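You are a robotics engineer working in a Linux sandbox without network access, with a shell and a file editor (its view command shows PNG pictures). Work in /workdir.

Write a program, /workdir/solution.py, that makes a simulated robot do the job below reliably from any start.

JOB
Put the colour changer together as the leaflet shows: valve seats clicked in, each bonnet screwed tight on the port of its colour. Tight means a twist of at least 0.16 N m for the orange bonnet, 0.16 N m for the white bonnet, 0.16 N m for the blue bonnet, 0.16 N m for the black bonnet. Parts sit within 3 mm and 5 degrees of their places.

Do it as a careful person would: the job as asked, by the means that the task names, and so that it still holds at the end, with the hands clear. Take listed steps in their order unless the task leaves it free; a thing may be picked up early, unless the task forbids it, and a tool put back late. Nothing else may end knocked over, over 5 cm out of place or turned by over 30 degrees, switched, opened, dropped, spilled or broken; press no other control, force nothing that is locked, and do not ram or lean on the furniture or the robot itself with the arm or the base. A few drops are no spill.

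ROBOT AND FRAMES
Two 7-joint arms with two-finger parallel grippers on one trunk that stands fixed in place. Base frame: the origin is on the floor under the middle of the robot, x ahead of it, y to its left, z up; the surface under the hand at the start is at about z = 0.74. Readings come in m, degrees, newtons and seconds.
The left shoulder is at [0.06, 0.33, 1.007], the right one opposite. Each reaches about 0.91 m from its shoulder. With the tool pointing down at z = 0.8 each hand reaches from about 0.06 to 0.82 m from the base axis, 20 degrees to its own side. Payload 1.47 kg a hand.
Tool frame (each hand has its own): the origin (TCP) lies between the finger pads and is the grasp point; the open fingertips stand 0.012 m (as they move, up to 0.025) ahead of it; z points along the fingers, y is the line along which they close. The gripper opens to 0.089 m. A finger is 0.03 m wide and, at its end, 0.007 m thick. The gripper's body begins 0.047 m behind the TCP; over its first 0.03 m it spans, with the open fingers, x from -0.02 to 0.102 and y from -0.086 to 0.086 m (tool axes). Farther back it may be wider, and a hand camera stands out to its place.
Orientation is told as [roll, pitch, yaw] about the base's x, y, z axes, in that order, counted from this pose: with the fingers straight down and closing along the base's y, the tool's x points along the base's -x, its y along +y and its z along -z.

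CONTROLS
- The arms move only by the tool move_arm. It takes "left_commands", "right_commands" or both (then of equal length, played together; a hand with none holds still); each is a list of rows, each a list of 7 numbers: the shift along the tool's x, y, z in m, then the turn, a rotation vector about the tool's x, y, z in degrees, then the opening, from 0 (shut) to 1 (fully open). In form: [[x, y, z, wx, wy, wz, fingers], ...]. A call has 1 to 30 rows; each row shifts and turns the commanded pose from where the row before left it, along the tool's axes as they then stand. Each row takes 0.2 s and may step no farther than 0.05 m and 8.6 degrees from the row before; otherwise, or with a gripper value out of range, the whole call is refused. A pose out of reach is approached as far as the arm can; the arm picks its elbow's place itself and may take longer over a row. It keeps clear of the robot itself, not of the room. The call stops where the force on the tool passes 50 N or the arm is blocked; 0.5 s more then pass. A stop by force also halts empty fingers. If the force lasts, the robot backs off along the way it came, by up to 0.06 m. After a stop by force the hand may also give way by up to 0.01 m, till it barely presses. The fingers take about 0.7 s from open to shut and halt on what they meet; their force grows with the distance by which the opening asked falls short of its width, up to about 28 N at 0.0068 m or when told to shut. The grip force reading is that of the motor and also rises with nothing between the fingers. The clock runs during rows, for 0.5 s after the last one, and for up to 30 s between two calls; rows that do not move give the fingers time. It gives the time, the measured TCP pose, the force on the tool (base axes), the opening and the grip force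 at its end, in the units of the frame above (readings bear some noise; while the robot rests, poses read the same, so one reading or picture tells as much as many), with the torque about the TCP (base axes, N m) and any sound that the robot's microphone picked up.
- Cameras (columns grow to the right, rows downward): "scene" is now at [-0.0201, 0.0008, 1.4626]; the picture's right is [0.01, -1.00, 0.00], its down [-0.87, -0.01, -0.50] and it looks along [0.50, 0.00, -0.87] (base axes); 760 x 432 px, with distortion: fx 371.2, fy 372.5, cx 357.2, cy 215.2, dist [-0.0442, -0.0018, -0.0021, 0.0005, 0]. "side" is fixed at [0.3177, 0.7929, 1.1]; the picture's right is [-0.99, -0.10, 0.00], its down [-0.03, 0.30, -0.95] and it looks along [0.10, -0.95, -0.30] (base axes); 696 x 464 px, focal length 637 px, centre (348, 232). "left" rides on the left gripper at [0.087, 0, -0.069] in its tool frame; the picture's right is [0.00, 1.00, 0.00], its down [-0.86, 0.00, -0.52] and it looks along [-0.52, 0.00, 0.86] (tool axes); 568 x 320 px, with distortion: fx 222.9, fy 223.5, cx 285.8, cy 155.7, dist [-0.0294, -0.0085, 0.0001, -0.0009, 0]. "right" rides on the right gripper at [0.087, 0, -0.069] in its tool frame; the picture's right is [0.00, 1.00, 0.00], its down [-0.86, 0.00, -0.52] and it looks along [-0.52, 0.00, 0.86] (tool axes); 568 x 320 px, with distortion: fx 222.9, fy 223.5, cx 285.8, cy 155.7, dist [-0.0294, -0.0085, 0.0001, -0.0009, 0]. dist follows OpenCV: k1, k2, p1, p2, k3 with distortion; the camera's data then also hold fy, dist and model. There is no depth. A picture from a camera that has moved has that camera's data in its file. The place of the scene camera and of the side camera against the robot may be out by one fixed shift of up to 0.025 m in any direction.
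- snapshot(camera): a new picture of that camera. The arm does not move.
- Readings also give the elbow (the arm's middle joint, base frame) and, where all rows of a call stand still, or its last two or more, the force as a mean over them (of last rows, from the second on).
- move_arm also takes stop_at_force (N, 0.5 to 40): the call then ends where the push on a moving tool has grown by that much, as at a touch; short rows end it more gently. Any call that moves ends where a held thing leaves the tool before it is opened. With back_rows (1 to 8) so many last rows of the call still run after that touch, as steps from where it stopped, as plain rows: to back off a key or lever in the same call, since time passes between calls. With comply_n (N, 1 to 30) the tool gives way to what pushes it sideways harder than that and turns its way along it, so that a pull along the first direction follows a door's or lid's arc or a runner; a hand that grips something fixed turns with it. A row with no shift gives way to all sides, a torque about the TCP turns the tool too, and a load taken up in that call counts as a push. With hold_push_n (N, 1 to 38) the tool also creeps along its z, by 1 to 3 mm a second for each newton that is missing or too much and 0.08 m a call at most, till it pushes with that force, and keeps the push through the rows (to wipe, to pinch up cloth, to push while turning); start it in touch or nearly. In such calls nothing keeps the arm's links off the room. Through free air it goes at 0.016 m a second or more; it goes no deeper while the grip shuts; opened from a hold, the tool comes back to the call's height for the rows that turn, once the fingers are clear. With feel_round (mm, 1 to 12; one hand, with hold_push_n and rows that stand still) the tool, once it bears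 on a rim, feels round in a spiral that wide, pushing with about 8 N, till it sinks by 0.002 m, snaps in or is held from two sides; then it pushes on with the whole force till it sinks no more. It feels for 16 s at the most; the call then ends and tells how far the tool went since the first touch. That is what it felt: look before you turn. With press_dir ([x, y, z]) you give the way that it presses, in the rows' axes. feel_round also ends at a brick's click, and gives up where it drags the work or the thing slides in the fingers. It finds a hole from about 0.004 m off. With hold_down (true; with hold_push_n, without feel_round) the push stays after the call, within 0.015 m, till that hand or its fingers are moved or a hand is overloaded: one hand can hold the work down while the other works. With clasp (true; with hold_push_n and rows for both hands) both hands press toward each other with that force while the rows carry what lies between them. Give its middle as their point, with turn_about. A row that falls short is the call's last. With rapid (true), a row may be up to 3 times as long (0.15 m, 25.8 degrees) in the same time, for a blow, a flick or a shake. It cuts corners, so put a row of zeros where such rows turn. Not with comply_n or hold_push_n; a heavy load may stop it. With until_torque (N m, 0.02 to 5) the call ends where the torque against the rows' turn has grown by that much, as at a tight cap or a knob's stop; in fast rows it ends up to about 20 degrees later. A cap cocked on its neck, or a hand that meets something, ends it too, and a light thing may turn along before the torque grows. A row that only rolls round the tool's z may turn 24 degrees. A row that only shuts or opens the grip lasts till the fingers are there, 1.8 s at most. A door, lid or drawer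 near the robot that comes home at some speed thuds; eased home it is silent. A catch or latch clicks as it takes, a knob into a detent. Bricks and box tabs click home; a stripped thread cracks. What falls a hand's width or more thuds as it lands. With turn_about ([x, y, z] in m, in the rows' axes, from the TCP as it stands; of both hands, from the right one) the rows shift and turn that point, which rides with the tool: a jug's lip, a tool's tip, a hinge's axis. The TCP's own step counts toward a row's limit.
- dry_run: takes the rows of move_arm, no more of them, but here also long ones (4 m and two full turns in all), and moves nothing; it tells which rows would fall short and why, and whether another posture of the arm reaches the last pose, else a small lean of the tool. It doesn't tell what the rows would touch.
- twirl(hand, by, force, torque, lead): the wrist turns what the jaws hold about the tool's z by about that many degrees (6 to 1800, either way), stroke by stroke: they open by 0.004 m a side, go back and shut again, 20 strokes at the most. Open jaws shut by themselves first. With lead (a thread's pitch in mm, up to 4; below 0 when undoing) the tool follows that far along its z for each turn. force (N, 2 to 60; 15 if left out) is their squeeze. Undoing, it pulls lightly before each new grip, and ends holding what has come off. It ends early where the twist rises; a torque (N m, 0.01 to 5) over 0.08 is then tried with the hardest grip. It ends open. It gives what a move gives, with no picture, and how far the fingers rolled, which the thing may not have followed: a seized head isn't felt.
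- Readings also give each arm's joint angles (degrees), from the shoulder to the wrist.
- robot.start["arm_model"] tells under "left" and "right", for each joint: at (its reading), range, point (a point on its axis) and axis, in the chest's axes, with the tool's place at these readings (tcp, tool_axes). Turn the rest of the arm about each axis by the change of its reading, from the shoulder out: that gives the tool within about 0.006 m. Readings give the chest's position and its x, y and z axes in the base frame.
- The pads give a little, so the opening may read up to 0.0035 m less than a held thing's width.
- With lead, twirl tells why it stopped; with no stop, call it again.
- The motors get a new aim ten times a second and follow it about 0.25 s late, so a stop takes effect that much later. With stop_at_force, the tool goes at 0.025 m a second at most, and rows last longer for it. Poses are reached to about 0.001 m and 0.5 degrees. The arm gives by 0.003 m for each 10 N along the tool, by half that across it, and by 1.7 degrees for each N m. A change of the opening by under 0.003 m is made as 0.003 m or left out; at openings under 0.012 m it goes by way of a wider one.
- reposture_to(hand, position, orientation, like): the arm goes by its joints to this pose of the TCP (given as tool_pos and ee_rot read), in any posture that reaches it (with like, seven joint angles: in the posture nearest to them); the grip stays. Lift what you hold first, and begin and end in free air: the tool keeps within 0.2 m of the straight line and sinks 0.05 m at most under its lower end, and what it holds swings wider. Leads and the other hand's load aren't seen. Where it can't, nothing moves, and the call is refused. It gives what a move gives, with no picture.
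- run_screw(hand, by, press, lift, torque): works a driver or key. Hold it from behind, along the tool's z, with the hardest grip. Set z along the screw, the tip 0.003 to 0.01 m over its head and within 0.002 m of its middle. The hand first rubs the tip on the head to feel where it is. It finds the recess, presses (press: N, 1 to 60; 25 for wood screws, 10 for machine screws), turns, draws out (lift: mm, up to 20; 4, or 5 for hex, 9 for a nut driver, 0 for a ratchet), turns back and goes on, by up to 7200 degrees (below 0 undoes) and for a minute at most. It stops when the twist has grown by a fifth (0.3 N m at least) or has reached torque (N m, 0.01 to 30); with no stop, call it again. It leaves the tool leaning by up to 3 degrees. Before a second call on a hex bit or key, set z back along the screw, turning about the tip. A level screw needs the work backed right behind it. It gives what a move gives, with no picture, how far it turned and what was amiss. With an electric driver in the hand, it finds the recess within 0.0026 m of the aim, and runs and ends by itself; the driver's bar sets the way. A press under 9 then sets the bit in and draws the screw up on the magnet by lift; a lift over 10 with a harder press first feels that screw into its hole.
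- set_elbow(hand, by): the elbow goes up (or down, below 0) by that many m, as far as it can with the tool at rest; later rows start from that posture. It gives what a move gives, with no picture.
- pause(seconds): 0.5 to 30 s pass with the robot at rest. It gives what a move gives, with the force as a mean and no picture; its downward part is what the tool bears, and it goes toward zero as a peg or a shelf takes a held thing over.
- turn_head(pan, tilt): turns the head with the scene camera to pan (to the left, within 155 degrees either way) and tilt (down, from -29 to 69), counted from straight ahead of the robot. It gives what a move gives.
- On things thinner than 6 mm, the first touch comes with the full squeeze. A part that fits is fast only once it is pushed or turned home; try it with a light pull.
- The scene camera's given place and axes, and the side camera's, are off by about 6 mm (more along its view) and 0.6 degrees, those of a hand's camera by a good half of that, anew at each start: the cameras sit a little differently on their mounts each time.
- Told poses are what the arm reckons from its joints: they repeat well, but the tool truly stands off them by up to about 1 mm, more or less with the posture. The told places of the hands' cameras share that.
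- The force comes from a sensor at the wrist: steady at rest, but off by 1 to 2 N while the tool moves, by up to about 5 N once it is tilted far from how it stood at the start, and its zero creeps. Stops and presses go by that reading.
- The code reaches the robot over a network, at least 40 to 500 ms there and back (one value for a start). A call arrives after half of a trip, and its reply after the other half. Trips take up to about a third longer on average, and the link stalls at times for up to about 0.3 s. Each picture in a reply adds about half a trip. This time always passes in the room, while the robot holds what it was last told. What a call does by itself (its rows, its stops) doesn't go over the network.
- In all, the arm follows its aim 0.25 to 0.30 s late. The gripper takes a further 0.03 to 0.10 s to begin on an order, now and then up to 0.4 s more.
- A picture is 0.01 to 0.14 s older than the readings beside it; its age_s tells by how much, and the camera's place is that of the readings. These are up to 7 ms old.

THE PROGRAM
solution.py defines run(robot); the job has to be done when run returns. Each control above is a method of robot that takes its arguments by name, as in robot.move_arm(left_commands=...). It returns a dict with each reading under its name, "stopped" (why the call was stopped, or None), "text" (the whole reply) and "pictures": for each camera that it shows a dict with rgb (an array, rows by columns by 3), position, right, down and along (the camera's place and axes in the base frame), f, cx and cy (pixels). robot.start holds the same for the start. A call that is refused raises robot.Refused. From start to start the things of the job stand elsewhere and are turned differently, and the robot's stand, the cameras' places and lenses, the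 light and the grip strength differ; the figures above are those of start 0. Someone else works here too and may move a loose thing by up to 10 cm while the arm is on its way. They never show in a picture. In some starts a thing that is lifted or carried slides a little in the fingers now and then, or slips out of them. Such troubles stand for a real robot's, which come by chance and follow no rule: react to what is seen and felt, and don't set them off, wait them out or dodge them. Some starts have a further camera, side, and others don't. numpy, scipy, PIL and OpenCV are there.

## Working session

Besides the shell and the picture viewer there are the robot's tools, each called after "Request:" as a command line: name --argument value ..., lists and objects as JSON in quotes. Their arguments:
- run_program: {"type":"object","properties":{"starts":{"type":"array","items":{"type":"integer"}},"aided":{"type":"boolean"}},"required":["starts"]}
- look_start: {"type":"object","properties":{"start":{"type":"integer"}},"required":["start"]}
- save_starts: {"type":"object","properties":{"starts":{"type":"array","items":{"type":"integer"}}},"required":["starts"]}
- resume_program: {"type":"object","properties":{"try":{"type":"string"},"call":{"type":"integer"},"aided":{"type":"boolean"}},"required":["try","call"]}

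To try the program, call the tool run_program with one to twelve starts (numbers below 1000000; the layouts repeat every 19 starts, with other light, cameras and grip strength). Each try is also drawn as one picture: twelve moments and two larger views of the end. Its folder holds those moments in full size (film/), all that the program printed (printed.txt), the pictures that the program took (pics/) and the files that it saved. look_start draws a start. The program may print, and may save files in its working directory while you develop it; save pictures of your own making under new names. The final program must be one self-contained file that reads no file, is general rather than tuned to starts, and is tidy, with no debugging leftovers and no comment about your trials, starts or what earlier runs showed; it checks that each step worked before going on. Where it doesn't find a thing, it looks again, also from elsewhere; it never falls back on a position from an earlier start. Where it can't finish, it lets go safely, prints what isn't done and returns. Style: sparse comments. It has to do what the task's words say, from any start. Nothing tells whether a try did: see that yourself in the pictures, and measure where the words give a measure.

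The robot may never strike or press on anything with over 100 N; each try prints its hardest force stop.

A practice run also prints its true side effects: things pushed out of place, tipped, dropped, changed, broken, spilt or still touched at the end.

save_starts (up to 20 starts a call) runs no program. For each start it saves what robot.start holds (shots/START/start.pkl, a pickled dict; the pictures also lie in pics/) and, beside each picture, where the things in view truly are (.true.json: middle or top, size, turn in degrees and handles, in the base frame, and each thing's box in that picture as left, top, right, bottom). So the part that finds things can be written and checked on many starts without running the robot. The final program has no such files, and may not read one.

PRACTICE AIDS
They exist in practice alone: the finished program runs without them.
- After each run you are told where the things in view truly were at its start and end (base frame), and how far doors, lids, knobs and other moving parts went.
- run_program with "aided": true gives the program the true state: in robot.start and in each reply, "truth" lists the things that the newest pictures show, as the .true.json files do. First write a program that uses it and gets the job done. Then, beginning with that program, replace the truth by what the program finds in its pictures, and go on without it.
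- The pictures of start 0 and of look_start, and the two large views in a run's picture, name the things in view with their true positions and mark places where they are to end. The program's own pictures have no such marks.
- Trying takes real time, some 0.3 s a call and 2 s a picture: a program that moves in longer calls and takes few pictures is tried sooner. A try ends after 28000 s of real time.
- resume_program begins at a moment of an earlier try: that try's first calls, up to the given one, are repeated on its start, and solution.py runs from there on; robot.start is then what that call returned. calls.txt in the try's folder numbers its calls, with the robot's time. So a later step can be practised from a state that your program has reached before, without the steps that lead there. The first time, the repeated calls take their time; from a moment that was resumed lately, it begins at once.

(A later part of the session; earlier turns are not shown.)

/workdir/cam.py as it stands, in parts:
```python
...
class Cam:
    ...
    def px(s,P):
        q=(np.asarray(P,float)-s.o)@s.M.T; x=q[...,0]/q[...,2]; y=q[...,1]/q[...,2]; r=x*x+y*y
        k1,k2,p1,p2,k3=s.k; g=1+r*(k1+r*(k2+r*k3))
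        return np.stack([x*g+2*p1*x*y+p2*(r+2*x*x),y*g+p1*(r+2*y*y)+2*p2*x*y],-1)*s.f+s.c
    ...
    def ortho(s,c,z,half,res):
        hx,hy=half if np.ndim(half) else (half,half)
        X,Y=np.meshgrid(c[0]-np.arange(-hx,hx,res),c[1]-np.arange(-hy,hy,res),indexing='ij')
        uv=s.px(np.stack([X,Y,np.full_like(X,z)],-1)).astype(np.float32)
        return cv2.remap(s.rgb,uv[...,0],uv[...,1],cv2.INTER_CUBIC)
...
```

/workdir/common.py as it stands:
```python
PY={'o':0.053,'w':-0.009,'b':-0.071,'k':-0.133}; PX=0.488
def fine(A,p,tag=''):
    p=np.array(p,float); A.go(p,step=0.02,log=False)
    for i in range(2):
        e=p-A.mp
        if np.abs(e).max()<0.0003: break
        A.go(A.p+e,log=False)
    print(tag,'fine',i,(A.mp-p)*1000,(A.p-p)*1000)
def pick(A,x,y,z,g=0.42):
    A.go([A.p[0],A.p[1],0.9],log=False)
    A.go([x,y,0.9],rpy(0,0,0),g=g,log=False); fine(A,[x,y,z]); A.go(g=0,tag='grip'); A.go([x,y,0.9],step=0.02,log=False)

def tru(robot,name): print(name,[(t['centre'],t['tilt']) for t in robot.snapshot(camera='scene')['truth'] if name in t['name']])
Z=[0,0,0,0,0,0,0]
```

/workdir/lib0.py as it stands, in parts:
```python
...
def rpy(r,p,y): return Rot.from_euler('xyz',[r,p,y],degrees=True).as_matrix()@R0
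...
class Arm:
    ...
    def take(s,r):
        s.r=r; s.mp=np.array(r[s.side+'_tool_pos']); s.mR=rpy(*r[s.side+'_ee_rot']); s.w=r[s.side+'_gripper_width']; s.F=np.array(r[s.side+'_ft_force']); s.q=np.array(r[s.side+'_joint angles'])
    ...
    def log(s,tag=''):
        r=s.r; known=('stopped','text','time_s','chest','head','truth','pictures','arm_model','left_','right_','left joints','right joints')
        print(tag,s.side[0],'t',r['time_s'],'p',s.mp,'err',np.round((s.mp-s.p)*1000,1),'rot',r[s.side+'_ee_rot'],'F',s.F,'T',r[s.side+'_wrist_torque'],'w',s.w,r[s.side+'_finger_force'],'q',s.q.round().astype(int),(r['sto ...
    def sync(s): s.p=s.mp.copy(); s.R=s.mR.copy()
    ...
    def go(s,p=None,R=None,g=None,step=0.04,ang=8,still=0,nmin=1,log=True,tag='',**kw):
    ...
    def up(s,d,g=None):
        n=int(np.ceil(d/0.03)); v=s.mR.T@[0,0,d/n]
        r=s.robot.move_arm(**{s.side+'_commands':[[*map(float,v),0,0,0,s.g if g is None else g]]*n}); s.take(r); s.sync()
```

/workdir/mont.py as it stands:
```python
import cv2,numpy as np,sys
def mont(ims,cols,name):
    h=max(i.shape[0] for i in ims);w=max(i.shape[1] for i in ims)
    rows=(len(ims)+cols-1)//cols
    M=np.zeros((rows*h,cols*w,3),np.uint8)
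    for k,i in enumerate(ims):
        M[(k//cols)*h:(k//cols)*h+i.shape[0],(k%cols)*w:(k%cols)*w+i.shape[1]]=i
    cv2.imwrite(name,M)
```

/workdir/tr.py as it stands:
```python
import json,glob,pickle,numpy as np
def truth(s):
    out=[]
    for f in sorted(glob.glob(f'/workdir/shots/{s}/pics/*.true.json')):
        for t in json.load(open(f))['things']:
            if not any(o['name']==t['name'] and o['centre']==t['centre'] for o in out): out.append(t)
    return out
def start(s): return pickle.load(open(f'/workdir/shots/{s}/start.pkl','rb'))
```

Request:
resume_program --try "010_start0" --call 174 --aided true

```text
start 0: the program ran to its end; ended at 315 s after 37 calls; force stops 0; side effects: cc orange is still touched; picture: runs/011_start0/film.png
truly, at the start (base frame, m): piston needle middle [0.337, -0.147, 0.772], turned 93.0 degrees; valve spring middle [0.289, -0.15, 0.76], turned 93.0 degrees; piston needle middle [0.34, -0.197, 0.772], turned 93.0 degrees; valve spring middle [0.292, -0.2, 0.76], turned 93.0 degrees; piston needle middle [0.343, -0.247, 0.772], turned 93.0 degrees; valve spring middle [0.295, -0.25, 0.76], turned 93.0 degrees; paint strainer middle [0.397, 0.131, 0.766], turned -70.0 degrees; valve seat middle [0.404, 0.202, 0.752], turned -167.0 degrees; valve seat middle [0.242, 0.059, 0.752], turned 172.0 degrees; valve seat middle [0.409, -0.185, 0.752], turned 56.0 degrees; orange bonnet middle [0.324, 0.075, 0.757], turned -6.0 degrees; white bonnet middle [0.295, -0.062, 0.757], turned 157.0 degrees; blue bonnet middle [0.45, 0.259, 0.757], turned -91.0 degrees; black bonnet middle [0.385, -0.022, 0.757], turned 29.0 degrees; needle stand middle [0.316, -0.198, 0.757], turned -87.0 degrees; leaflet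 middle [0.711, 0.017, 0.873], turned -103.0 degrees
truly, at the end (base frame, m): piston needle middle [0.488, -0.072, 0.81], turned 93.0 degrees; valve spring middle [0.498, -0.095, 0.798], turned 18.0 degrees; piston needle middle [0.488, -0.009, 0.81], turned 86.0 degrees; valve spring middle [0.551, -0.046, 0.747], turned -68.0 degrees; piston needle middle [0.487, 0.053, 0.81], turned 94.0 degrees; valve spring middle [0.487, 0.053, 0.832], turned 94.0 degrees; paint strainer middle [0.498, -0.133, 0.819], turned -67.0 degrees; valve seat middle [0.488, 0.053, 0.8], turned -158.0 degrees; valve seat middle [0.488, -0.009, 0.8], turned 170.0 degrees; valve seat middle [0.488, -0.071, 0.8], turned 64.0 degrees; orange bonnet middle [0.488, 0.053, 0.822], turned -3.0 degrees; white bonnet middle [0.295, -0.062, 0.757], turned 157.0 degrees; blue bonnet middle [0.45, 0.259, 0.757], turned -91.0 degrees; black bonnet middle [0.385, -0.022, 0.757], turned 29.0 degrees; leaflet middle [0.711, 0.017, 0.873], turned -103.0 degrees; needle stand middle [0.316, -0.199, 0.757], turned -87.0 degrees
45  160 -108   39  155]  
grip l t 279.1 p [0.3026 0.0774 0.7707] err [0.5 0.1 0.2] rot [0.0, 45.0, 174.1] F [-0.8  1.   0.4] T [-0.14, -0.05, -0.09] w 0.0349 27.8 q [  15    3   45  160 -108   39  155]  
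 l t 280.3 p [0.3019 0.0777 0.8206] err [-0.2  0.4  0.1] rot [0.0, 44.9, 174.1] F [-0.7  0.7 -0.7] T [-0.13, -0.03, -0.07] w 0.0349 27.4 q [ 16 -15  43 164 -93  25 141]  
orange [([0.324, 0.075, 0.807], 89)]
 l t 284.3 p [0.3231 0.1789 0.8111] err [ 0.2  0.3 -0.4] rot [0.3, -45.1, 174.1] F [-0.4  0.6 -1.8] T [0.06, 0.02, 0.07] w 0.0349 27.4 q [ 38  20 -18 124  16  82   5]  
orange [([0.309, 0.18, 0.79], 1)]
touch l t 288.6 p [0.3234 0.179  0.7908] err [0.5 0.4 4.3] rot [0.2, -44.9, 174.2] F [ 0.1  0.5 -0.7] T [0.09, 0.02, 0.05] w 0.0349 27.7 q [ 38  23 -17 124  17  80   4] stopped in row 13 (left hand): FORCE;  
 l t 289.8 p [0.3234 0.179  0.7908] err [0. 0. 0.] rot [0.2, -44.9, 174.2] F [-0.1  0.4 -1. ] T [0.07, 0.05, 0.06] w 0.0493 0.0 q [ 38  23 -17 124  17  80   4]  
 l t 291.0 p [0.3227 0.1788 0.8508] err [-0.7 -0.2  0. ] rot [0.2, -44.8, 174.2] F [-0.3  0.4 -1.2] T [0.07, 0.06, 0.06] w 0.0493 0.1 q [ 38  15 -18 123  14  87   7]  
orange [([0.309, 0.18, 0.77], 0)]
{'name': 'orange bonnet', 'centre': [0.309, 0.18, 0.77], 'size': [0.035, 0.035, 0.059], 'yaw': -3.0, 'tilt': 0, 'foot_top_z': [0.74, 0.799]}
 l t 293.9 p [0.3091 0.1793 0.8703] err [ 0.1 -0.7  0.3] rot [0.1, 0.0, 173.7] F [-0.3  0.2  0.4] T [-0.03, -0.03, -0.01] w 0.0493 0.1 q [ 39 -28  -9 160  -5  48  29]  
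 l t 296.8 p [0.3087 0.1797 0.87  ] err [-0.3 -0.3  0. ] rot [0.2, -0.2, 89.8] F [0.  0.6 0.4] T [-0.08, 0.02, -0.01] w 0.0493 0.0 q [ 55 -30 -25 160 -16  50 -46]  
 fine 1 [ 0.7 -0.1 -0.4] [ 0.6 -0.1 -0.8]
grip l t 302.1 p [0.3096 0.18   0.8046] err [-0.   0.1  0.4] rot [0.2, -0.2, 89.9] F [0.  0.5 0.1] T [-0.08, -0.01, -0.01] w 0.0349 27.6 q [ 56 -17 -28 164 -15  33 -48]  
 l t 303.7 p [0.309  0.1798 0.9254] err [-0.6 -0.1  0.4] rot [0.3, -0.3, 89.9] F [-0.1  0.2 -0.4] T [-0.03, 0.02, -0.03] w 0.0349 27.7 q [ 56 -36 -23 154 -15  62 -46]  
 l t 305.8 p [0.4872 0.0518 0.9242] err [-0.8 -1.2 -0.8] rot [0.2, -0.2, 90.0] F [ 0.1  0.3 -0.4] T [-0.05, 0.02, -0.01] w 0.0349 27.8 q [ 59  11 -28 112   6  59 -61]  
 fine 1 [ 0.2 -0.1  0.2] [0.3 1.2 0.6]
touch l t 314.4 p [0.4879 0.0527 0.8575] err [-0.4 -1.5  7.5] rot [0.2, -0.2, 89.9] F [0.3 0.6 0.4] T [-0.09, -0.03, -0.03] w 0.0349 28.2 q [ 60  17 -29 116  11  49 -65] stopped in row 21 (left hand): FORCE;  
orange [([0.488, 0.053, 0.822], 0)]
```

```bash
cd /workdir; d=$(ls -d runs/* | tail -1); sed 's/ T \[[^]]*\]//; s/ err \[[^]]*\]//' $d/printed.txt | cut -c1-230 | head -16; tail -1 $d/calls.txt; ls $d/pics | grep png | tr '\n' ' '
```

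```text
 l t 268.6 p [0.4    0.2501 0.949 ] rot [0.1, -0.1, 90.3] F [0.1 0.3 0.4] w 0.0468 0.0 q [ 18 -22  -4 142  -2  60 -75]  
 l t 271.6 p [0.3807 0.1495 0.9196] rot [-0.3, -0.1, 174.3] F [-0.2  0.5  0.2] w 0.0468 0.0 q [ 11 -17  18 142   6  55  19]  
 l t 274.6 p [0.3021 0.077  0.8498] rot [0.0, 45.1, 174.0] F [-1.   0.3  0.1] w 0.0468 0.0 q [ 20 -24  38 166 -79  21 126]  
 l t 276.9 p [0.302  0.0763 0.7696] rot [0.1, 45.0, 174.1] F [-1.2  0.9 -0.5] w 0.0468 0.0 q [  15    4   45  160 -108   39  155]  
grip l t 279.1 p [0.3026 0.0774 0.7707] rot [0.0, 45.0, 174.1] F [-0.8  1.   0.4] w 0.0349 27.8 q [  15    3   45  160 -108   39  155]  
 l t 280.3 p [0.3019 0.0777 0.8206] rot [0.0, 44.9, 174.1] F [-0.7  0.7 -0.7] w 0.0349 27.4 q [ 16 -15  43 164 -93  25 141]  
orange [([0.324, 0.075, 0.807], 89)]
 l t 284.3 p [0.3231 0.1789 0.8111] rot [0.3, -45.1, 174.1] F [-0.4  0.6 -1.8] w 0.0349 27.4 q [ 38  20 -18 124  16  82   5]  
orange [([0.309, 0.18, 0.79], 1)]
touch l t 288.6 p [0.3234 0.179  0.7908] rot [0.2, -44.9, 174.2] F [ 0.1  0.5 -0.7] w 0.0349 27.7 q [ 38  23 -17 124  17  80   4] stopped in row 13 (left hand): FORCE;  
 l t 289.8 p [0.3234 0.179  0.7908] rot [0.2, -44.9, 174.2] F [-0.1  0.4 -1. ] w 0.0493 0.0 q [ 38  23 -17 124  17  80   4]  
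 l t 291.0 p [0.3227 0.1788 0.8508] rot [0.2, -44.8, 174.2] F [-0.3  0.4 -1.2] w 0.0493 0.1 q [ 38  15 -18 123  14  87   7]  
orange [([0.309, 0.18, 0.77], 0)]
{'name': 'orange bonnet', 'centre': [0.309, 0.18, 0.77], 'size': [0.035, 0.035, 0.059], 'yaw': -3.0, 'tilt': 0, 'foot_top_z': [0.74, 0.799]}
 l t 293.9 p [0.3091 0.1793 0.8703] rot [0.1, 0.0, 173.7] F [-0.3  0.2  0.4] w 0.0493 0.1 q [ 39 -28  -9 160  -5  48  29]  
 l t 296.8 p [0.3087 0.1797 0.87  ] rot [0.2, -0.2, 89.8] F [0.  0.6 0.4] w 0.0493 0.0 q [ 55 -30 -25 160 -16  50 -46]  
211 315.0 s snapshot
216_left.png 218_left.png 221_left.png 222_scene.png 224_left.png 225_side.png 226_scene.png 230_scene.png 231_scene.png 244_left.png 245_side.png 247_side.png 248_scene.png 
```

```bash
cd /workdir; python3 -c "
from mont import *
d='runs/011_start0/pics/'
ims=[]
for n in ['216_left','224_left','244_left']: ims.append(cv2.imread(d+n+'.png')[::-1,::-1].copy())
for n in ['225_side','245_side','247_side']: ims.append(cv2.resize(cv2.imread(d+n+'.png')[130:330,30:385],None,fx=1.6,fy=1.6))
mont(ims,3,'v/a.png')
"; ls runs/011_start0/film | tr '\n' ' '
```

```text
00_72s.png 01_90s.png 02_102s.png 03_122s.png 04_136s.png 05_167s.png 06_186s.png 07_221s.png 08_259s.png 09_285s.png 10_292s.png 11_315s.png 
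```

View /workdir/v/a.png

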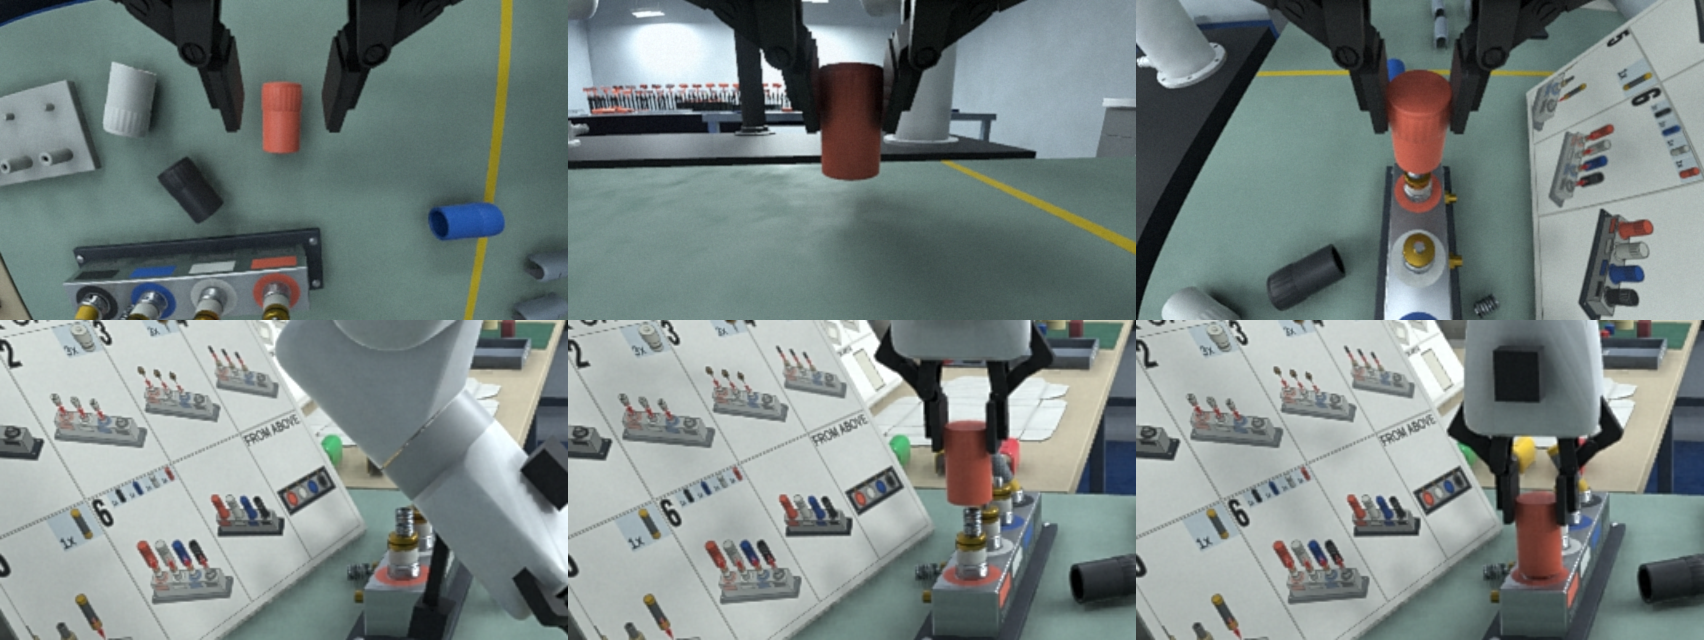

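```bash
cd /workdir; python3 -c "
from mont import *
ims=[]
for d,n in [('011_start0/film/','07_221s'),('011_start0/film/','08_259s'),('011_start0/film/','09_285s')]:
    i=cv2.imread('runs/'+d+n+'.png'); print(i.shape); ims.append(cv2.resize(i[120:220,290:470],None,fx=3.2,fy=3.2,interpolation=cv2.INTER_CUBIC))
for n in ['222_scene','226_scene']:
    i=cv2.imread('runs/011_start0/pics/'+n+'.png'); ims.append(cv2.resize(i[120:220,290:470],None,fx=3.2,fy=3.2,interpolation=cv2.INTER_CUBIC))
i=cv2.imread('runs/010_start0/pics/187_scene.png'); ims.append(cv2.resize(i[120:220,290:470],None,fx=3.2,fy=3.2,interpolation=cv2.INTER_CUBIC))
mont(ims,3,'v/a.png')
"; sed -n '170,178p' runs/011_start0/calls.txt
```

```text
(400, 640, 3)
(400, 640, 3)
(400, 640, 3)
170 239.9 s snapshot
171 241.7 s move_arm
172 259.0 s move_arm
173 260.8 s move_arm
174 262.0 s move_arm
175 263.2 s move_arm
176 265.4 s move_arm
177 268.6 s move_arm
178 271.6 s move_arm
```

View /workdir/v/a.png

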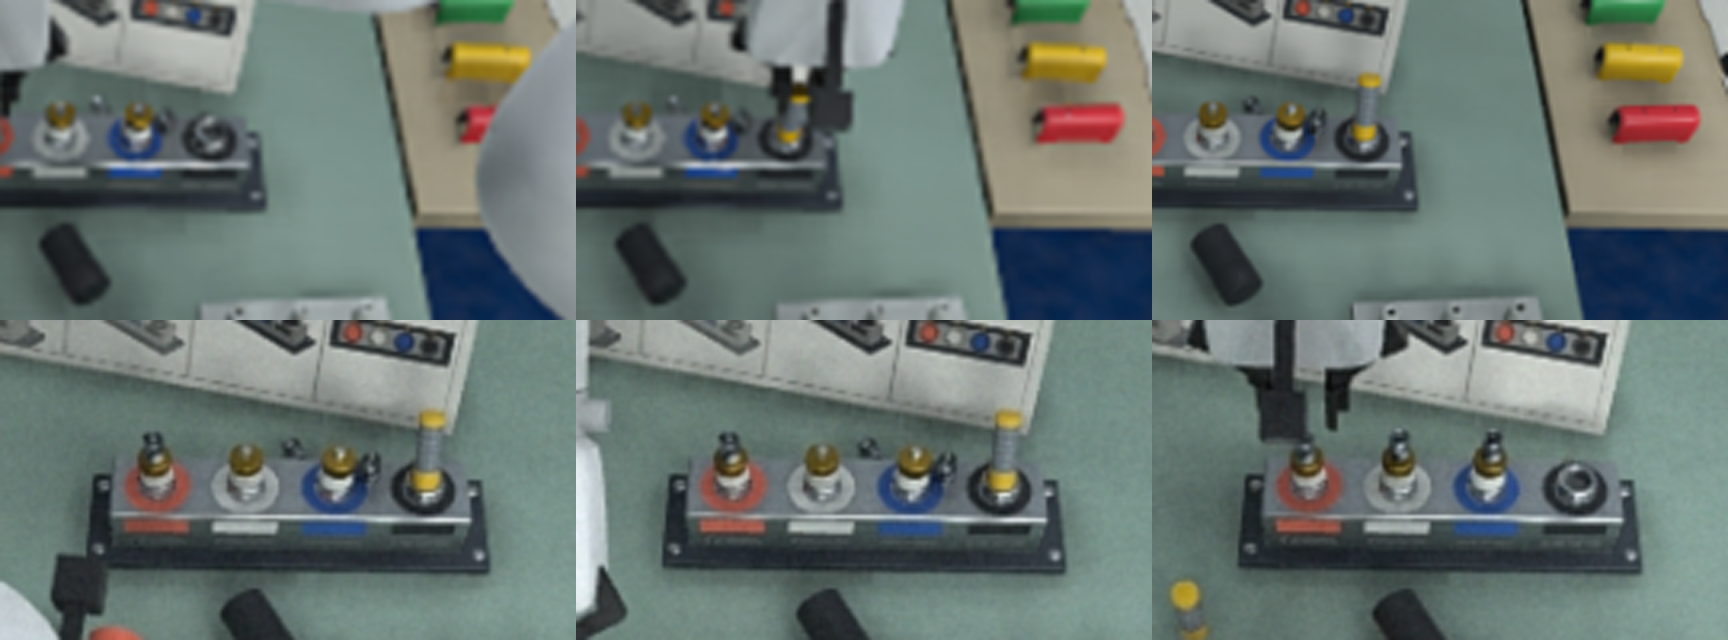

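```bash
cd /workdir
cat >> common.py <<'E'
def frame(z,x):
    z=np.array(z,float);x=np.array(x,float);return np.column_stack([x,np.cross(z,x),z])
def T(robot,name): return [t for t in robot.snapshot(camera='scene')['truth'] if name in t['name']][0]
E
cat > probe.py <<'E'
def run(robot):
    L=Arm(robot,'left');R=Arm(robot,'right')
    R.go([0.35,-0.35,1.0],rpy(0,0,0),log=False)
    c=np.array([0.324,0.075,0.7575]); y=np.radians(-6); a=np.array([np.cos(y),np.sin(y),0]); U=np.array([0,0,1.])
    th=np.radians(45); z=a*np.sin(th)-U*np.cos(th); x=a*np.cos(th)+U*np.sin(th); Rp=frame(z,x)
    p=c-a*0.022+U*0.013; q=dict(log=False)
    L.go([0.40,0.25,0.95],rpy(0,0,90),g=0.52,**q); L.go([0.38,0.15,0.92],rpy(0,0,174),**q)
    L.go(p+U*0.08,Rp,**q); L.go(p,step=0.015,**q); L.go(g=0,**q)
    L.go(p+U*0.07,**q)
    Q=Rot.from_rotvec(np.cross(a,-U)*np.pi/2).as_matrix()
    c2=np.array([0.29,0.20,0.74+0.0295]); p2=c2+Q@(p-c)
    L.go(p2+U*0.04,Q@Rp,**q)
    L.go(p2-U*0.005,step=0.002,stop_at_force=3,**q); L.go(g=0.55,**q); L.go(L.p+U*0.06,**q)
    t=T(robot,'orange')
    L.go([*t['centre'][:2],0.87],rpy(0,0,174),**q); L.go([*t['centre'][:2],0.87],rpy(0,0,90),**q); fine(L,[*t['centre'][:2],0.805]); L.go(g=0,**q)
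    L.go([*L.p[:2],0.88],**q); L.go([PX,PY['o'],0.88],**q); fine(L,[PX,PY['o'],0.875])
    L.go([*L.p[:2],0.85],step=0.003,stop_at_force=4,tag='touch'); print(T(robot,'orange'))
    for i in range(5):
        r=robot.twirl(hand='left',by=180,force=28,torque=0.25,lead=2); L.take(r); L.sync(); L.log('twirl'); print(T(robot,'orange'))
E
cat lib0.py common.py probe.py > solution.py
```

```text
(no output)
```

Request:
run_program --starts '[0]' --aided true

```text
start 0: the program ran to its end; ended at 139 s after 35 calls; force stops 0; side effects: none; picture: runs/012_start0/film.png
truly, at the start (base frame, m): piston needle middle [0.337, -0.147, 0.772], turned 93.0 degrees; valve spring middle [0.289, -0.15, 0.76], turned 93.0 degrees; piston needle middle [0.34, -0.197, 0.772], turned 93.0 degrees; valve spring middle [0.292, -0.2, 0.76], turned 93.0 degrees; piston needle middle [0.343, -0.247, 0.772], turned 93.0 degrees; valve spring middle [0.295, -0.25, 0.76], turned 93.0 degrees; paint strainer middle [0.397, 0.131, 0.766], turned -70.0 degrees; valve seat middle [0.404, 0.202, 0.752], turned -167.0 degrees; valve seat middle [0.242, 0.059, 0.752], turned 172.0 degrees; valve seat middle [0.409, -0.185, 0.752], turned 56.0 degrees; orange bonnet middle [0.324, 0.075, 0.757], turned -6.0 degrees; white bonnet middle [0.295, -0.062, 0.757], turned 157.0 degrees; blue bonnet middle [0.45, 0.259, 0.757], turned -91.0 degrees; black bonnet middle [0.385, -0.022, 0.757], turned 29.0 degrees; needle stand middle [0.316, -0.198, 0.757], turned -87.0 degrees; leaflet middle [0.711, 0.017, 0.873], turned -103.0 degrees
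truly, at the end (base frame, m): piston needle middle [0.337, -0.147, 0.772], turned 93.0 degrees; valve spring middle [0.289, -0.15, 0.76], turned 93.0 degrees; piston needle middle [0.34, -0.197, 0.772], turned 93.0 degrees; valve spring middle [0.292, -0.2, 0.76], turned 93.0 degrees; piston needle middle [0.343, -0.247, 0.772], turned 93.0 degrees; valve spring middle [0.295, -0.25, 0.76], turned 93.0 degrees; paint strainer middle [0.397, 0.131, 0.766], turned -70.0 degrees; valve seat middle [0.404, 0.202, 0.752], turned -167.0 degrees; valve seat middle [0.242, 0.059, 0.752], turned 172.0 degrees; valve seat middle [0.409, -0.185, 0.752], turned 56.0 degrees; orange bonnet middle [0.488, 0.053, 0.819], turned 167.0 degrees; white bonnet middle [0.295, -0.062, 0.757], turned 157.0 degrees; blue bonnet middle [0.45, 0.259, 0.757], turned -91.0 degrees; black bonnet middle [0.385, -0.022, 0.757], turned 29.0 degrees; leaflet middle [0.711, 0.017, 0.873], turned -103.0 degrees; needle stand middle [0.316, -0.198, 0.757], turned -87.0 degrees
 fine 1 [ 0.3 -0.4  0.5] [-0.4 -0.3 -0.1]
 fine 1 [-0.2  0.4 -0.1] [0.1 1.4 0. ]
touch l t 45.7 p [0.4879 0.0527 0.8584] err [-0.2 -1.7  8.4] rot [0.3, 0.1, 89.9] F [-0.4 -0.3 -0.1] T [-0.03, 0.01, -0.02] w 0.0346 27.9 q [ 74  21 -44 116  19  50 -70] stopped in row 8 (left hand): FORCE;  
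{'name': 'orange bonnet', 'centre': [0.488, 0.053, 0.822], 'size': [0.035, 0.035, 0.059], 'yaw': -8.0, 'tilt': 0, 'foot_top_z': [0.793, 0.852]}
twirl l t 64.2 p [0.4878 0.0529 0.8579] err [0. 0. 0.] rot [0.4, 0.0, 89.6] F [ 0.   0.  -0.2] T [0.0, -0.01, 0.01] w 0.0518 0.1 q [ 53  16 -21 116   8  49 -63]  {'fingers rolled': 180.0, 'strokes': 3}
{'name': 'orange bonnet', 'centre': [0.488, 0.053, 0.822], 'size': [0.035, 0.035, 0.059], 'yaw': 171.0, 'tilt': 0, 'foot_top_z': [0.792, 0.851]}
twirl l t 82.7 p [0.4878 0.053  0.8571] err [0. 0. 0.] rot [0.5, 0.1, 89.4] F [-0.1  0.2 -0.1] T [-0.03, -0.03, 0.0] w 0.0515 0.1 q [ 38  16  -6 116   2  48 -60]  {'fingers rolled': 180.0, 'strokes': 3}
{'name': 'orange bonnet', 'centre': [0.488, 0.053, 0.821], 'size': [0.035, 0.035, 0.059], 'yaw': -10.0, 'tilt': 0, 'foot_top_z': [0.791, 0.85]}
twirl l t 101.6 p [0.488  0.0526 0.8566] err [0. 0. 0.] rot [1.0, 0.2, 89.7] F [-0.1  0.4  0. ] T [-0.06, -0.01, 0.0] w 0.0515 0.1 q [ 28  16   5 116  -1  49 -57]  {'fingers rolled': 180.0, 'strokes': 3}
{'name': 'orange bonnet', 'centre': [0.488, 0.053, 0.82], 'size': [0.035, 0.035, 0.059], 'yaw': 170.0, 'tilt': 0, 'foot_top_z': [0.791, 0.85]}
twirl l t 120.6 p [0.4882 0.0533 0.8563] err [0. 0. 0.] rot [1.7, 0.3, 89.5] F [-0.2  0.   0.2] T [0.0, -0.04, 0.0] w 0.0515 0.1 q [ 24  16   9 116  -2  50 -57]  {'fingers rolled': 180.0, 'strokes': 3}
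{'name': 'orange bonnet', 'centre': [0.488, 0.053, 0.819], 'size': [0.035, 0.035, 0.059], 'yaw': -12.0, 'tilt': 0, 'foot_top_z': [0.79, 0.849]}
twirl l t 139.0 p [0.4885 0.0526 0.8554] err [0. 0. 0.] rot [2.4, 0.0, 89.4] F [-0.2  0.4 -0.2] T [-0.06, -0.03, -0.01] w 0.0515 0.1 q [ 12  18  21 114  -7  51 -53]  {'fingers rolled': 180.0, 'strokes': 3}
{'name': 'orange bonnet', 'centre': [0.488, 0.053, 0.819], 'size': [0.035, 0.035, 0.059], 'yaw': 167.0, 'tilt': 0, 'foot_top_z': [0.789, 0.848]}
```

```bash
cd /workdir
cat > probe.py <<'E'
def run(robot):
    L=Arm(robot,'left');q=dict(log=False)
    L.go([0.488,0.053,0.855],rpy(0,0,90),g=0.5,**q); fine(L,[0.488,0.053,0.855])
    for k in range(4):
        L.go(R=rpy(0,0,150),g=0.5,**q); L.go(g=0,**q)
        r=robot.move_arm(left_commands=[[0,0,0.00004,0,0,10,0]]*15,until_torque=0.1); L.take(r); L.sync(); L.log('turn'); print(T(robot,'orange'))
        if r['stopped']: break
        L.go(g=0.5,**q)
    for i in range(24):
        r=robot.move_arm(left_commands=[[0,0,0,0,0,3,0]]+[Z]*2); L.take(r); t=T(robot,'orange')
        print(r['left_ee_rot'][2],r['left_wrist_torque'],L.F,t['yaw'],t['foot_top_z'],r.get('heard'),r['stopped'])
E
cat lib0.py common.py probe.py > solution.py
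```

```text
(no output)
```

Request:
resume_program --try "012_start0" --call 35 --aided true

```text
start 0: the program ran to its end; ended at 204 s after 61 calls; force stops 0; side effects: cc orange is still touched; picture: runs/013_start0/film.png
truly, at the start (base frame, m): piston needle middle [0.337, -0.147, 0.772], turned 93.0 degrees; valve spring middle [0.289, -0.15, 0.76], turned 93.0 degrees; piston needle middle [0.34, -0.197, 0.772], turned 93.0 degrees; valve spring middle [0.292, -0.2, 0.76], turned 93.0 degrees; piston needle middle [0.343, -0.247, 0.772], turned 93.0 degrees; valve spring middle [0.295, -0.25, 0.76], turned 93.0 degrees; paint strainer middle [0.397, 0.131, 0.766], turned -70.0 degrees; valve seat middle [0.404, 0.202, 0.752], turned -167.0 degrees; valve seat middle [0.242, 0.059, 0.752], turned 172.0 degrees; valve seat middle [0.409, -0.185, 0.752], turned 56.0 degrees; orange bonnet middle [0.324, 0.075, 0.757], turned -6.0 degrees; white bonnet middle [0.295, -0.062, 0.757], turned 157.0 degrees; blue bonnet middle [0.45, 0.259, 0.757], turned -91.0 degrees; black bonnet middle [0.385, -0.022, 0.757], turned 29.0 degrees; needle stand middle [0.316, -0.198, 0.757], turned -87.0 degrees; leaflet middle [0.711, 0.017, 0.873], turned -103.0 degrees
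truly, at the end (base frame, m): piston needle middle [0.337, -0.147, 0.772], turned 93.0 degrees; valve spring middle [0.289, -0.15, 0.76], turned 93.0 degrees; piston needle middle [0.34, -0.197, 0.772], turned 93.0 degrees; valve spring middle [0.292, -0.2, 0.76], turned 93.0 degrees; piston needle middle [0.343, -0.247, 0.772], turned 93.0 degrees; valve spring middle [0.295, -0.25, 0.76], turned 93.0 degrees; paint strainer middle [0.397, 0.131, 0.766], turned -70.0 degrees; valve seat middle [0.404, 0.202, 0.752], turned -167.0 degrees; valve seat middle [0.242, 0.059, 0.752], turned 172.0 degrees; valve seat middle [0.409, -0.185, 0.752], turned 56.0 degrees; orange bonnet middle [0.488, 0.053, 0.818], turned -7.0 degrees; white bonnet middle [0.295, -0.062, 0.757], turned 157.0 degrees; blue bonnet middle [0.45, 0.259, 0.757], turned -91.0 degrees; black bonnet middle [0.385, -0.022, 0.757], turned 29.0 degrees; leaflet middle [0.711, 0.017, 0.873], turned -103.0 degrees; needle stand middle [0.316, -0.198, 0.757], turned -87.0 degrees
 -0.2  0.5] [0.1 0.2 0.6]
turn l t 152.0 p [0.4873 0.0527 0.8555] err [0. 0. 0.] rot [-0.1, -0.1, 0.2] F [-0.4  0.8  0. ] T [-0.02, -0.07, 0.03] w 0.0349 28.2 q [   1   18   34  117  -13   48 -137]  
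{'name': 'orange bonnet', 'centre': [0.488, 0.053, 0.818], 'size': [0.035, 0.035, 0.059], 'yaw': 17.0, 'tilt': 0, 'foot_top_z': [0.788, 0.848]}
turn l t 160.9 p [0.4879 0.053  0.8558] err [0. 0. 0.] rot [0.1, 0.0, 145.2] F [-0.3  0.4  0.2] T [-0.02, -0.02, -0.14] w 0.0346 27.9 q [ 19  16  14 117  -5  48   2] stopped in row 2 (left hand): the torque grew by the amount asked; the commanded pose is now the measured one 
{'name': 'orange bonnet', 'centre': [0.488, 0.053, 0.818], 'size': [0.035, 0.035, 0.059], 'yaw': 13.0, 'tilt': 0, 'foot_top_z': [0.788, 0.847]}
142.7 [-0.06, 0.0, 0.15] [-0.1  0.1  0.3] 10.0 [0.788, 0.847] None None
139.7 [-0.08, -0.01, 0.18] [-0.1  0.3  0. ] 7.0 [0.788, 0.847] None None
136.9 [-0.1, -0.06, 0.22] [-0.5  0.4  0.2] 4.0 [0.788, 0.847] None None
133.8 [-0.03, -0.02, 0.24] [-0.1 -0.1 -0.3] 1.0 [0.788, 0.847] None None
131.1 [-0.11, -0.03, 0.29] [-0.3  0.4  0.3] -2.0 [0.788, 0.847] None None
127.7 [-0.04, -0.02, 0.28] [-0.2  0.  -0.1] -5.0 [0.788, 0.847] None None
125.4 [-0.07, -0.02, 0.49] [-0.4  0.  -0.3] -7.0 [0.788, 0.847] None None
122.1 [-0.03, -0.04, 0.41] [-0.3  0.1  0. ] -7.0 [0.788, 0.847] None None
119.3 [-0.03, -0.07, 0.38] [-0.6  0.2 -0.1] -7.0 [0.788, 0.847] None None
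116.1 [-0.02, 0.01, 0.33] [-0.1  0.   0. ] -7.0 [0.788, 0.847] None None
112.9 [-0.06, -0.02, 0.27] [-0.3  0.3 -0.1] -7.0 [0.788, 0.847] None None
110.0 [-0.05, -0.06, 0.26] [-0.4  0.3  0.1] -7.0 [0.788, 0.847] None None
106.9 [-0.05, 0.01, 0.25] [0.  0.4 0.6] -7.0 [0.788, 0.847] None None
103.9 [-0.08, 0.01, 0.2] [0.  0.6 0.4] -7.0 [0.788, 0.847] None None
100.7 [-0.04, -0.03, 0.17] [-0.3  0.4  0.2] -7.0 [0.788, 0.847] None None
98.0 [-0.03, 0.01, 0.3] [0.  0.3 0.1] -7.0 [0.788, 0.847] None None
95.1 [-0.05, -0.01, 0.42] [0.1 0.  0.2] -7.0 [0.788, 0.847] None None
92.1 [-0.05, -0.01, 0.45] [-0.5  1.1  0.1] -7.0 [0.788, 0.847] None None
89.1 [-0.09, -0.01, 0.36] [-0.3  0.4  0.1] -7.0 [0.788, 0.847] None None
86.0 [-0.07, 0.02, 0.37] [-0.3  0.9  0.2] -7.0 [0.788, 0.847] None None
82.9 [-0.05, -0.05, 0.27] [-0.3 -0.1  0.1] -7.0 [0.788, 0.847] None None
79.9 [-0.05, -0.03, 0.26] [-0.1  0.2  0.1] -7.0 [0.788, 0.847] None None
76.8 [-0.05, 0.0, 0.19] [ 0.1  0.2 -0.1] -7.0 [0.788, 0.847] None None
73.7 [-0.06, 0.07, 0.2] [0.  3.1 0.7] -7.0 [0.788, 0.847] None None
```

```bash
cd /workdir
cat > col1.py <<'E'
from tr import *; from cam import *
import collections
D=collections.defaultdict(list)
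def lin(x): return (x/255.)
for s in range(19):
    st=start(s);T=truth(s)
    for cn in ['scene','left','right']:
        c=Cam(st['pictures'][cn]); im=cv2.GaussianBlur(c.rgb,(0,0),0.8).astype(float)
        X,Y=np.meshgrid(np.arange(.28,.6,.005),np.arange(-.15,.3,.005)); P=np.stack([X,Y,0*X+.74],-1).reshape(-1,3)
        uv=c.px(P).round().astype(int); ok=(uv>=0).all(1)&(uv[:,0]<im.shape[1])&(uv[:,1]<im.shape[0]); v=im[uv[ok,1],uv[ok,0]]
        v=v[(v[:,1]>v[:,0]*1.08)&(v[:,1]>v[:,2]*0.93)&(v[:,1]>50)]; g=np.median(v,0); D['table'+cn[0]].append(g)
        if cn!='scene':
          for t in T:
            if 'bonnet' in t['name'] or 'strainer' in t['name']:
                p=np.array(t['centre'])+([0,0,0.026] if 'strainer' in t['name'] else 0); u,w=c.px(p).round().astype(int)
                if 10<u<558 and 10<w<170: D[t['name']].append(im[w,u]/g)
for k,v in D.items(): print(k,len(v),'\n',np.percentile(v,[0,10,50,90,100],axis=0).round(2).T.tolist())
for k in ['tables','tablel','tabler']:
    v=np.array(D[k]); print(np.round(np.log(v[:,0]/v[:,1]),2),np.round(np.log(v[:,2]/v[:,1]),2))
E
python3 col1.py
```

```text
tables 19 
 [[100.0, 108.2, 117.0, 127.0, 137.0], [118.0, 126.8, 137.0, 149.4, 152.0], [111.0, 115.0, 130.0, 144.0, 156.0]]
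tablel 19 
 [[93.0, 100.4, 125.0, 140.4, 144.0], [109.0, 121.2, 147.0, 160.6, 178.0], [105.0, 114.0, 139.0, 155.2, 183.0]]
paint strainer 27 
 [[0.5, 1.36, 1.64, 1.79, 1.91], [0.42, 1.03, 1.17, 1.26, 1.38], [0.24, 0.28, 0.42, 0.59, 0.69]]
blue bonnet 34 
 [[0.31, 0.36, 0.46, 0.54, 0.61], [0.52, 0.59, 0.67, 0.72, 0.8], [1.01, 1.15, 1.26, 1.31, 1.4]]
black bonnet 31 
 [[0.26, 0.32, 0.44, 0.57, 0.62], [0.25, 0.31, 0.41, 0.51, 0.56], [0.29, 0.34, 0.46, 0.55, 0.61]]
tabler 19 
 [[101.0, 102.6, 122.0, 140.0, 146.0], [118.0, 122.0, 147.0, 164.0, 174.0], [108.0, 118.2, 136.0, 160.4, 170.0]]
orange bonnet 25 
 [[1.26, 1.53, 1.76, 1.95, 2.04], [0.51, 0.65, 0.78, 0.86, 0.96], [0.45, 0.57, 0.68, 0.77, 0.86]]
white bonnet 29 
 [[1.27, 1.54, 1.66, 1.83, 1.95], [1.12, 1.35, 1.46, 1.58, 1.69], [1.18, 1.38, 1.52, 1.67, 1.79]]
[-0.18 -0.18 -0.15 -0.16 -0.15 -0.13 -0.17 -0.1  -0.22 -0.18 -0.16 -0.11
 -0.16 -0.17 -0.16 -0.13 -0.21 -0.1  -0.12] [-0.05 -0.03 -0.08 -0.02 -0.09 -0.05 -0.06 -0.08  0.03 -0.03 -0.02 -0.11
 -0.08 -0.04 -0.03 -0.05  0.   -0.12 -0.1 ]
[-0.2  -0.14 -0.19 -0.15 -0.17 -0.12 -0.15 -0.12 -0.18 -0.17 -0.21 -0.15
 -0.17 -0.15 -0.15 -0.16 -0.2  -0.17 -0.1 ] [-0.04 -0.05 -0.01 -0.04 -0.08 -0.06 -0.04 -0.03  0.01 -0.04  0.03 -0.08
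 -0.08 -0.06 -0.04 -0.05 -0.02 -0.07 -0.09]
[-0.21 -0.14 -0.16 -0.13 -0.17 -0.21 -0.19 -0.16 -0.19 -0.19 -0.2  -0.14
 -0.14 -0.17 -0.16 -0.19 -0.22 -0.14 -0.09] [-0.04 -0.04 -0.06 -0.06 -0.05 -0.01  0.01 -0.02  0.03 -0.02  0.01 -0.09
 -0.07 -0.03 -0.04  0.    0.01 -0.09 -0.14]
```

```bash
cd /workdir; cat > mfind.py <<'E'
def bench_colour(c):
    X,Y=np.meshgrid(np.arange(.2,.7,.006),np.arange(-.25,.45,.006)); P=np.stack([X,Y,0*X+.74],-1).reshape(-1,3)
    P=P[((P-c.o)@c.M[2])>0.55*np.linalg.norm(P-c.o,axis=1)]
    uv=c.px(P).round().astype(int); ok=(uv>=0).all(1)&(uv[:,0]<c.rgb.shape[1])&(uv[:,1]<c.rgb.shape[0])
    v=cv2.blur(c.rgb,(3,3))[uv[ok,1],uv[ok,0]].astype(float)+1
    gr=np.log(v[:,1])-0.5*np.log(v[:,0]*v[:,2])
    v=v[(gr>0.05)&(gr<0.2)&(v[:,1]>60)&(abs(np.log(v[:,0]/v[:,2])+0.1)<0.22)]
    return np.median(v,0)
def find_manifold(c):
    res=0.002; o=(c.ortho((0.55,0.02),0.788,(0.3,0.45),res).astype(np.float32)+4)/bench_colour(c).astype(np.float32)
    L=np.log(o); r,g,b=L[...,0],L[...,1],L[...,2]
    maps=[np.clip((r-g)/0.5,0,1),np.clip((g+0.1)/0.35,0,1)*(abs(r-b)<0.3),np.clip((b-r)/0.6,0,1),np.clip(-g/0.6,0,1)*(abs(r-b)<0.4)]
    yy,xx=np.mgrid[-13:14,-13:14]*res; d=np.hypot(xx,yy); ring=((d>0.015)&(d<0.023)).astype(np.float32); core=(d<0.009).astype(np.float32)
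    k=[ring/ring.sum()-w*core/core.sum() for w in (0.7,0.3,0.7,0)]
    maps=[cv2.filter2D(m.astype(np.float32),-1,q) for m,q in zip(maps,k)]
    best=(-9,)
    for a in np.radians(np.arange(-60,60,1.5)):
        S=0
        for m,s,w in zip(maps,(0.093,0.031,-0.031,-0.093),(1,.5,1,.5)):
            S=S+w*cv2.warpAffine(m,np.array([[1,0,s*np.cos(a)/res],[0,1,-s*np.sin(a)/res]]),m.shape[::-1])
        i,j=np.unravel_index(S.argmax(),S.shape)
        if S[i,j]>best[0]: best=(S[i,j],0.85-i*res,0.47-j*res,a)
    return best
E
python3 -c "
from tr import *; from cam import *
exec(open('mfind.py').read())
for s in range(19):
    b=find_manifold(Cam(start(s)['pictures']['scene'])); print(s,np.round([b[0],b[1],b[2],np.degrees(b[3])],3).tolist(),end='; ')
"
cat > probe.py <<'E'
def run(robot):
    A={'left':Arm(robot,'left'),'right':Arm(robot,'right')}; q=dict(log=False); D=[]
    def shot(cam,tag,arm=None):
        r=robot.snapshot(camera=cam); D.append(dict(cam=cam,tag=tag,pic=r['pictures'][cam],truth=r['truth'],p=None if arm is None else arm.mp.copy(),R=None if arm is None else arm.mR.copy(),w=None if arm is None else arm.w,q=None if arm is None else arm.q)); return r
    def park(a): a.go([0.36,0.42*(1 if a.side=='left' else -1),1.0],rpy(0,0,0),g=1,**q)
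    log=[]
    try:
        for a in A.values(): park(a)
        r=shot('scene','scene'); things=r['truth']
        _,mx,my,ma=find_manifold(Cam(r['pictures']['scene']))
        for side,a in A.items():
            sg=1 if side=='left' else -1; base=np.array([0.06,0.33*sg])
            def lim(p,m=0.64):
                p=np.array(p); d=np.linalg.norm(p[:2]-base)
                if d>m: p[:2]=base+(p[:2]-base)*m/d
                return p
            a.go(lim([0.30,my+0.10*sg,0.98]),rpy(0,0,0),**q); shot(side,'survey',a)
            a.go(lim([mx-0.06,my+0.10*sg,0.98]),rpy(0,0,0),**q); shot(side,'survey',a)
            a.go(lim([mx+0.0,my,0.89]),rpy(0,0,0),**q); shot(side,'cal',a)
            a.go(lim([mx-0.02,my+0.06*sg,0.89]),rpy(0,0,45*sg),**q); shot(side,'cal',a)
            a.go(lim([mx,my+0.03*sg,0.89]),rpy(0,0,90*sg),**q); shot(side,'cal',a)
            a.go(lim([mx-0.04,my,0.93]),rpy(0,0,130*sg),**q); shot(side,'cal',a)
            a.go([0.38,0.1*sg,0.95],rpy(0,0,40*sg),**q); park(a)
        for t in [t for t in things if t['name'] in('valve seat','paint strainer')]*2:
            side='left' if t['centre'][1]>0.0 else 'right'; a=A[side]; sg=1 if side=='left' else -1
            def near(r,c):
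                l=[u for u in r['truth'] if u['name']==t['name']]
                return min(l,key=lambda u:np.linalg.norm(np.array(u['centre'])-c)) if l else None
            c=np.array(t['centre']); zg=t['foot_top_z'][1]+(0.016 if 'seat' in t['name'] else 0.010)
            a.go([c[0],c[1],0.86],rpy(0,0,20*sg),g=0.42,**q); r=shot(side,'pre',a) if len(D)<22 else a.r
            u=near(r,c)
            if u is None or u['tilt']>5: log.append('skip'); park(a); continue
            if np.linalg.norm(np.array(u['centre'])-c)>0.004: log.append(f"MOVED {t['name']} {c} {u['centre']}"); c=np.array(u['centre']); t['centre']=u['centre']; a.go([c[0],c[1],0.86],**q)
            a.go([c[0],c[1],zg],step=0.015,stop_at_force=10,**q); r=a.go(g=0,**q)
            if a.w<0.01: log.append(f"MISS {c} {near(r,c)}"); a.go([*a.p[:2],0.88],g=0.42,**q); park(a); continue
            o0=np.array(near(r,c)['centre'])-a.mp; s=t['name'][-4:]
            for k,p in enumerate([[c[0],c[1],0.875],[c[0]-0.05,c[1]+0.1*sg,0.875],[c[0],c[1],0.875]]):
                try: r=a.go(p,step=0.025,**q)
                except RuntimeError: r=a.r
                if k==0 and len(D)<22: shot(side,'held',a)
                u=near(r,a.mp); d=np.array(u['centre'])-a.mp-o0
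                if np.abs(d).max()>0.0016 or u['tilt']>1 or r['stopped']: s+=f" [{k} t{r['time_s']} d{np.round(d*1000)} tilt{u['tilt']} z{a.mp[2]} {r['stopped'] and r['stopped'][:60]} {r.get('heard')}]"
                if r['stopped']: break
            log.append(s)
            if not r['stopped']: a.go([c[0],c[1],zg-0.002],step=0.015,stop_at_force=3,**q)
            a.go(g=0.42,**q); a.up(0.07); park(a)
    finally:
        pickle.dump(D,open('data.pkl','wb')); print(log)
E
(cat lib0.py; sed -n '2,/^def load/p' cam.py | head -n -1; cat mfind.py probe.py) > solution.py
```

```text
0 [2.233, 0.482, -0.046, -1.5]; 1 [1.926, 0.638, 0.116, 0.0]; 2 [2.092, 0.542, 0.09, 0.0]; 3 [1.877, 0.652, -0.018, 0.0]; 4 [2.006, 0.666, 0.074, 0.0]; 5 [1.999, 0.584, 0.026, 0.0]; 6 [2.085, 0.496, -0.006, 0.0]; 7 [1.863, 0.646, 0.066, 0.0]; 8 [2.097, 0.546, -0.04, 0.0]; 9 [2.093, 0.552, 0.05, 0.0]; 10 [1.974, 0.63, 0.102, 0.0]; 11 [2.099, 0.5, 0.004, 0.0]; 12 [1.979, 0.574, 0.004, -1.5]; 13 [2.09, 0.534, -0.084, 0.0]; 14 [2.121, 0.494, 0.008, 0.0]; 15 [1.812, 0.612, 0.086, 0.0]; 16 [1.969, 0.596, 0.056, -1.5]; 17 [2.179, 0.494, -0.05, 0.0]; 18 [2.047, 0.602, 0.024, 0.0]; 
```

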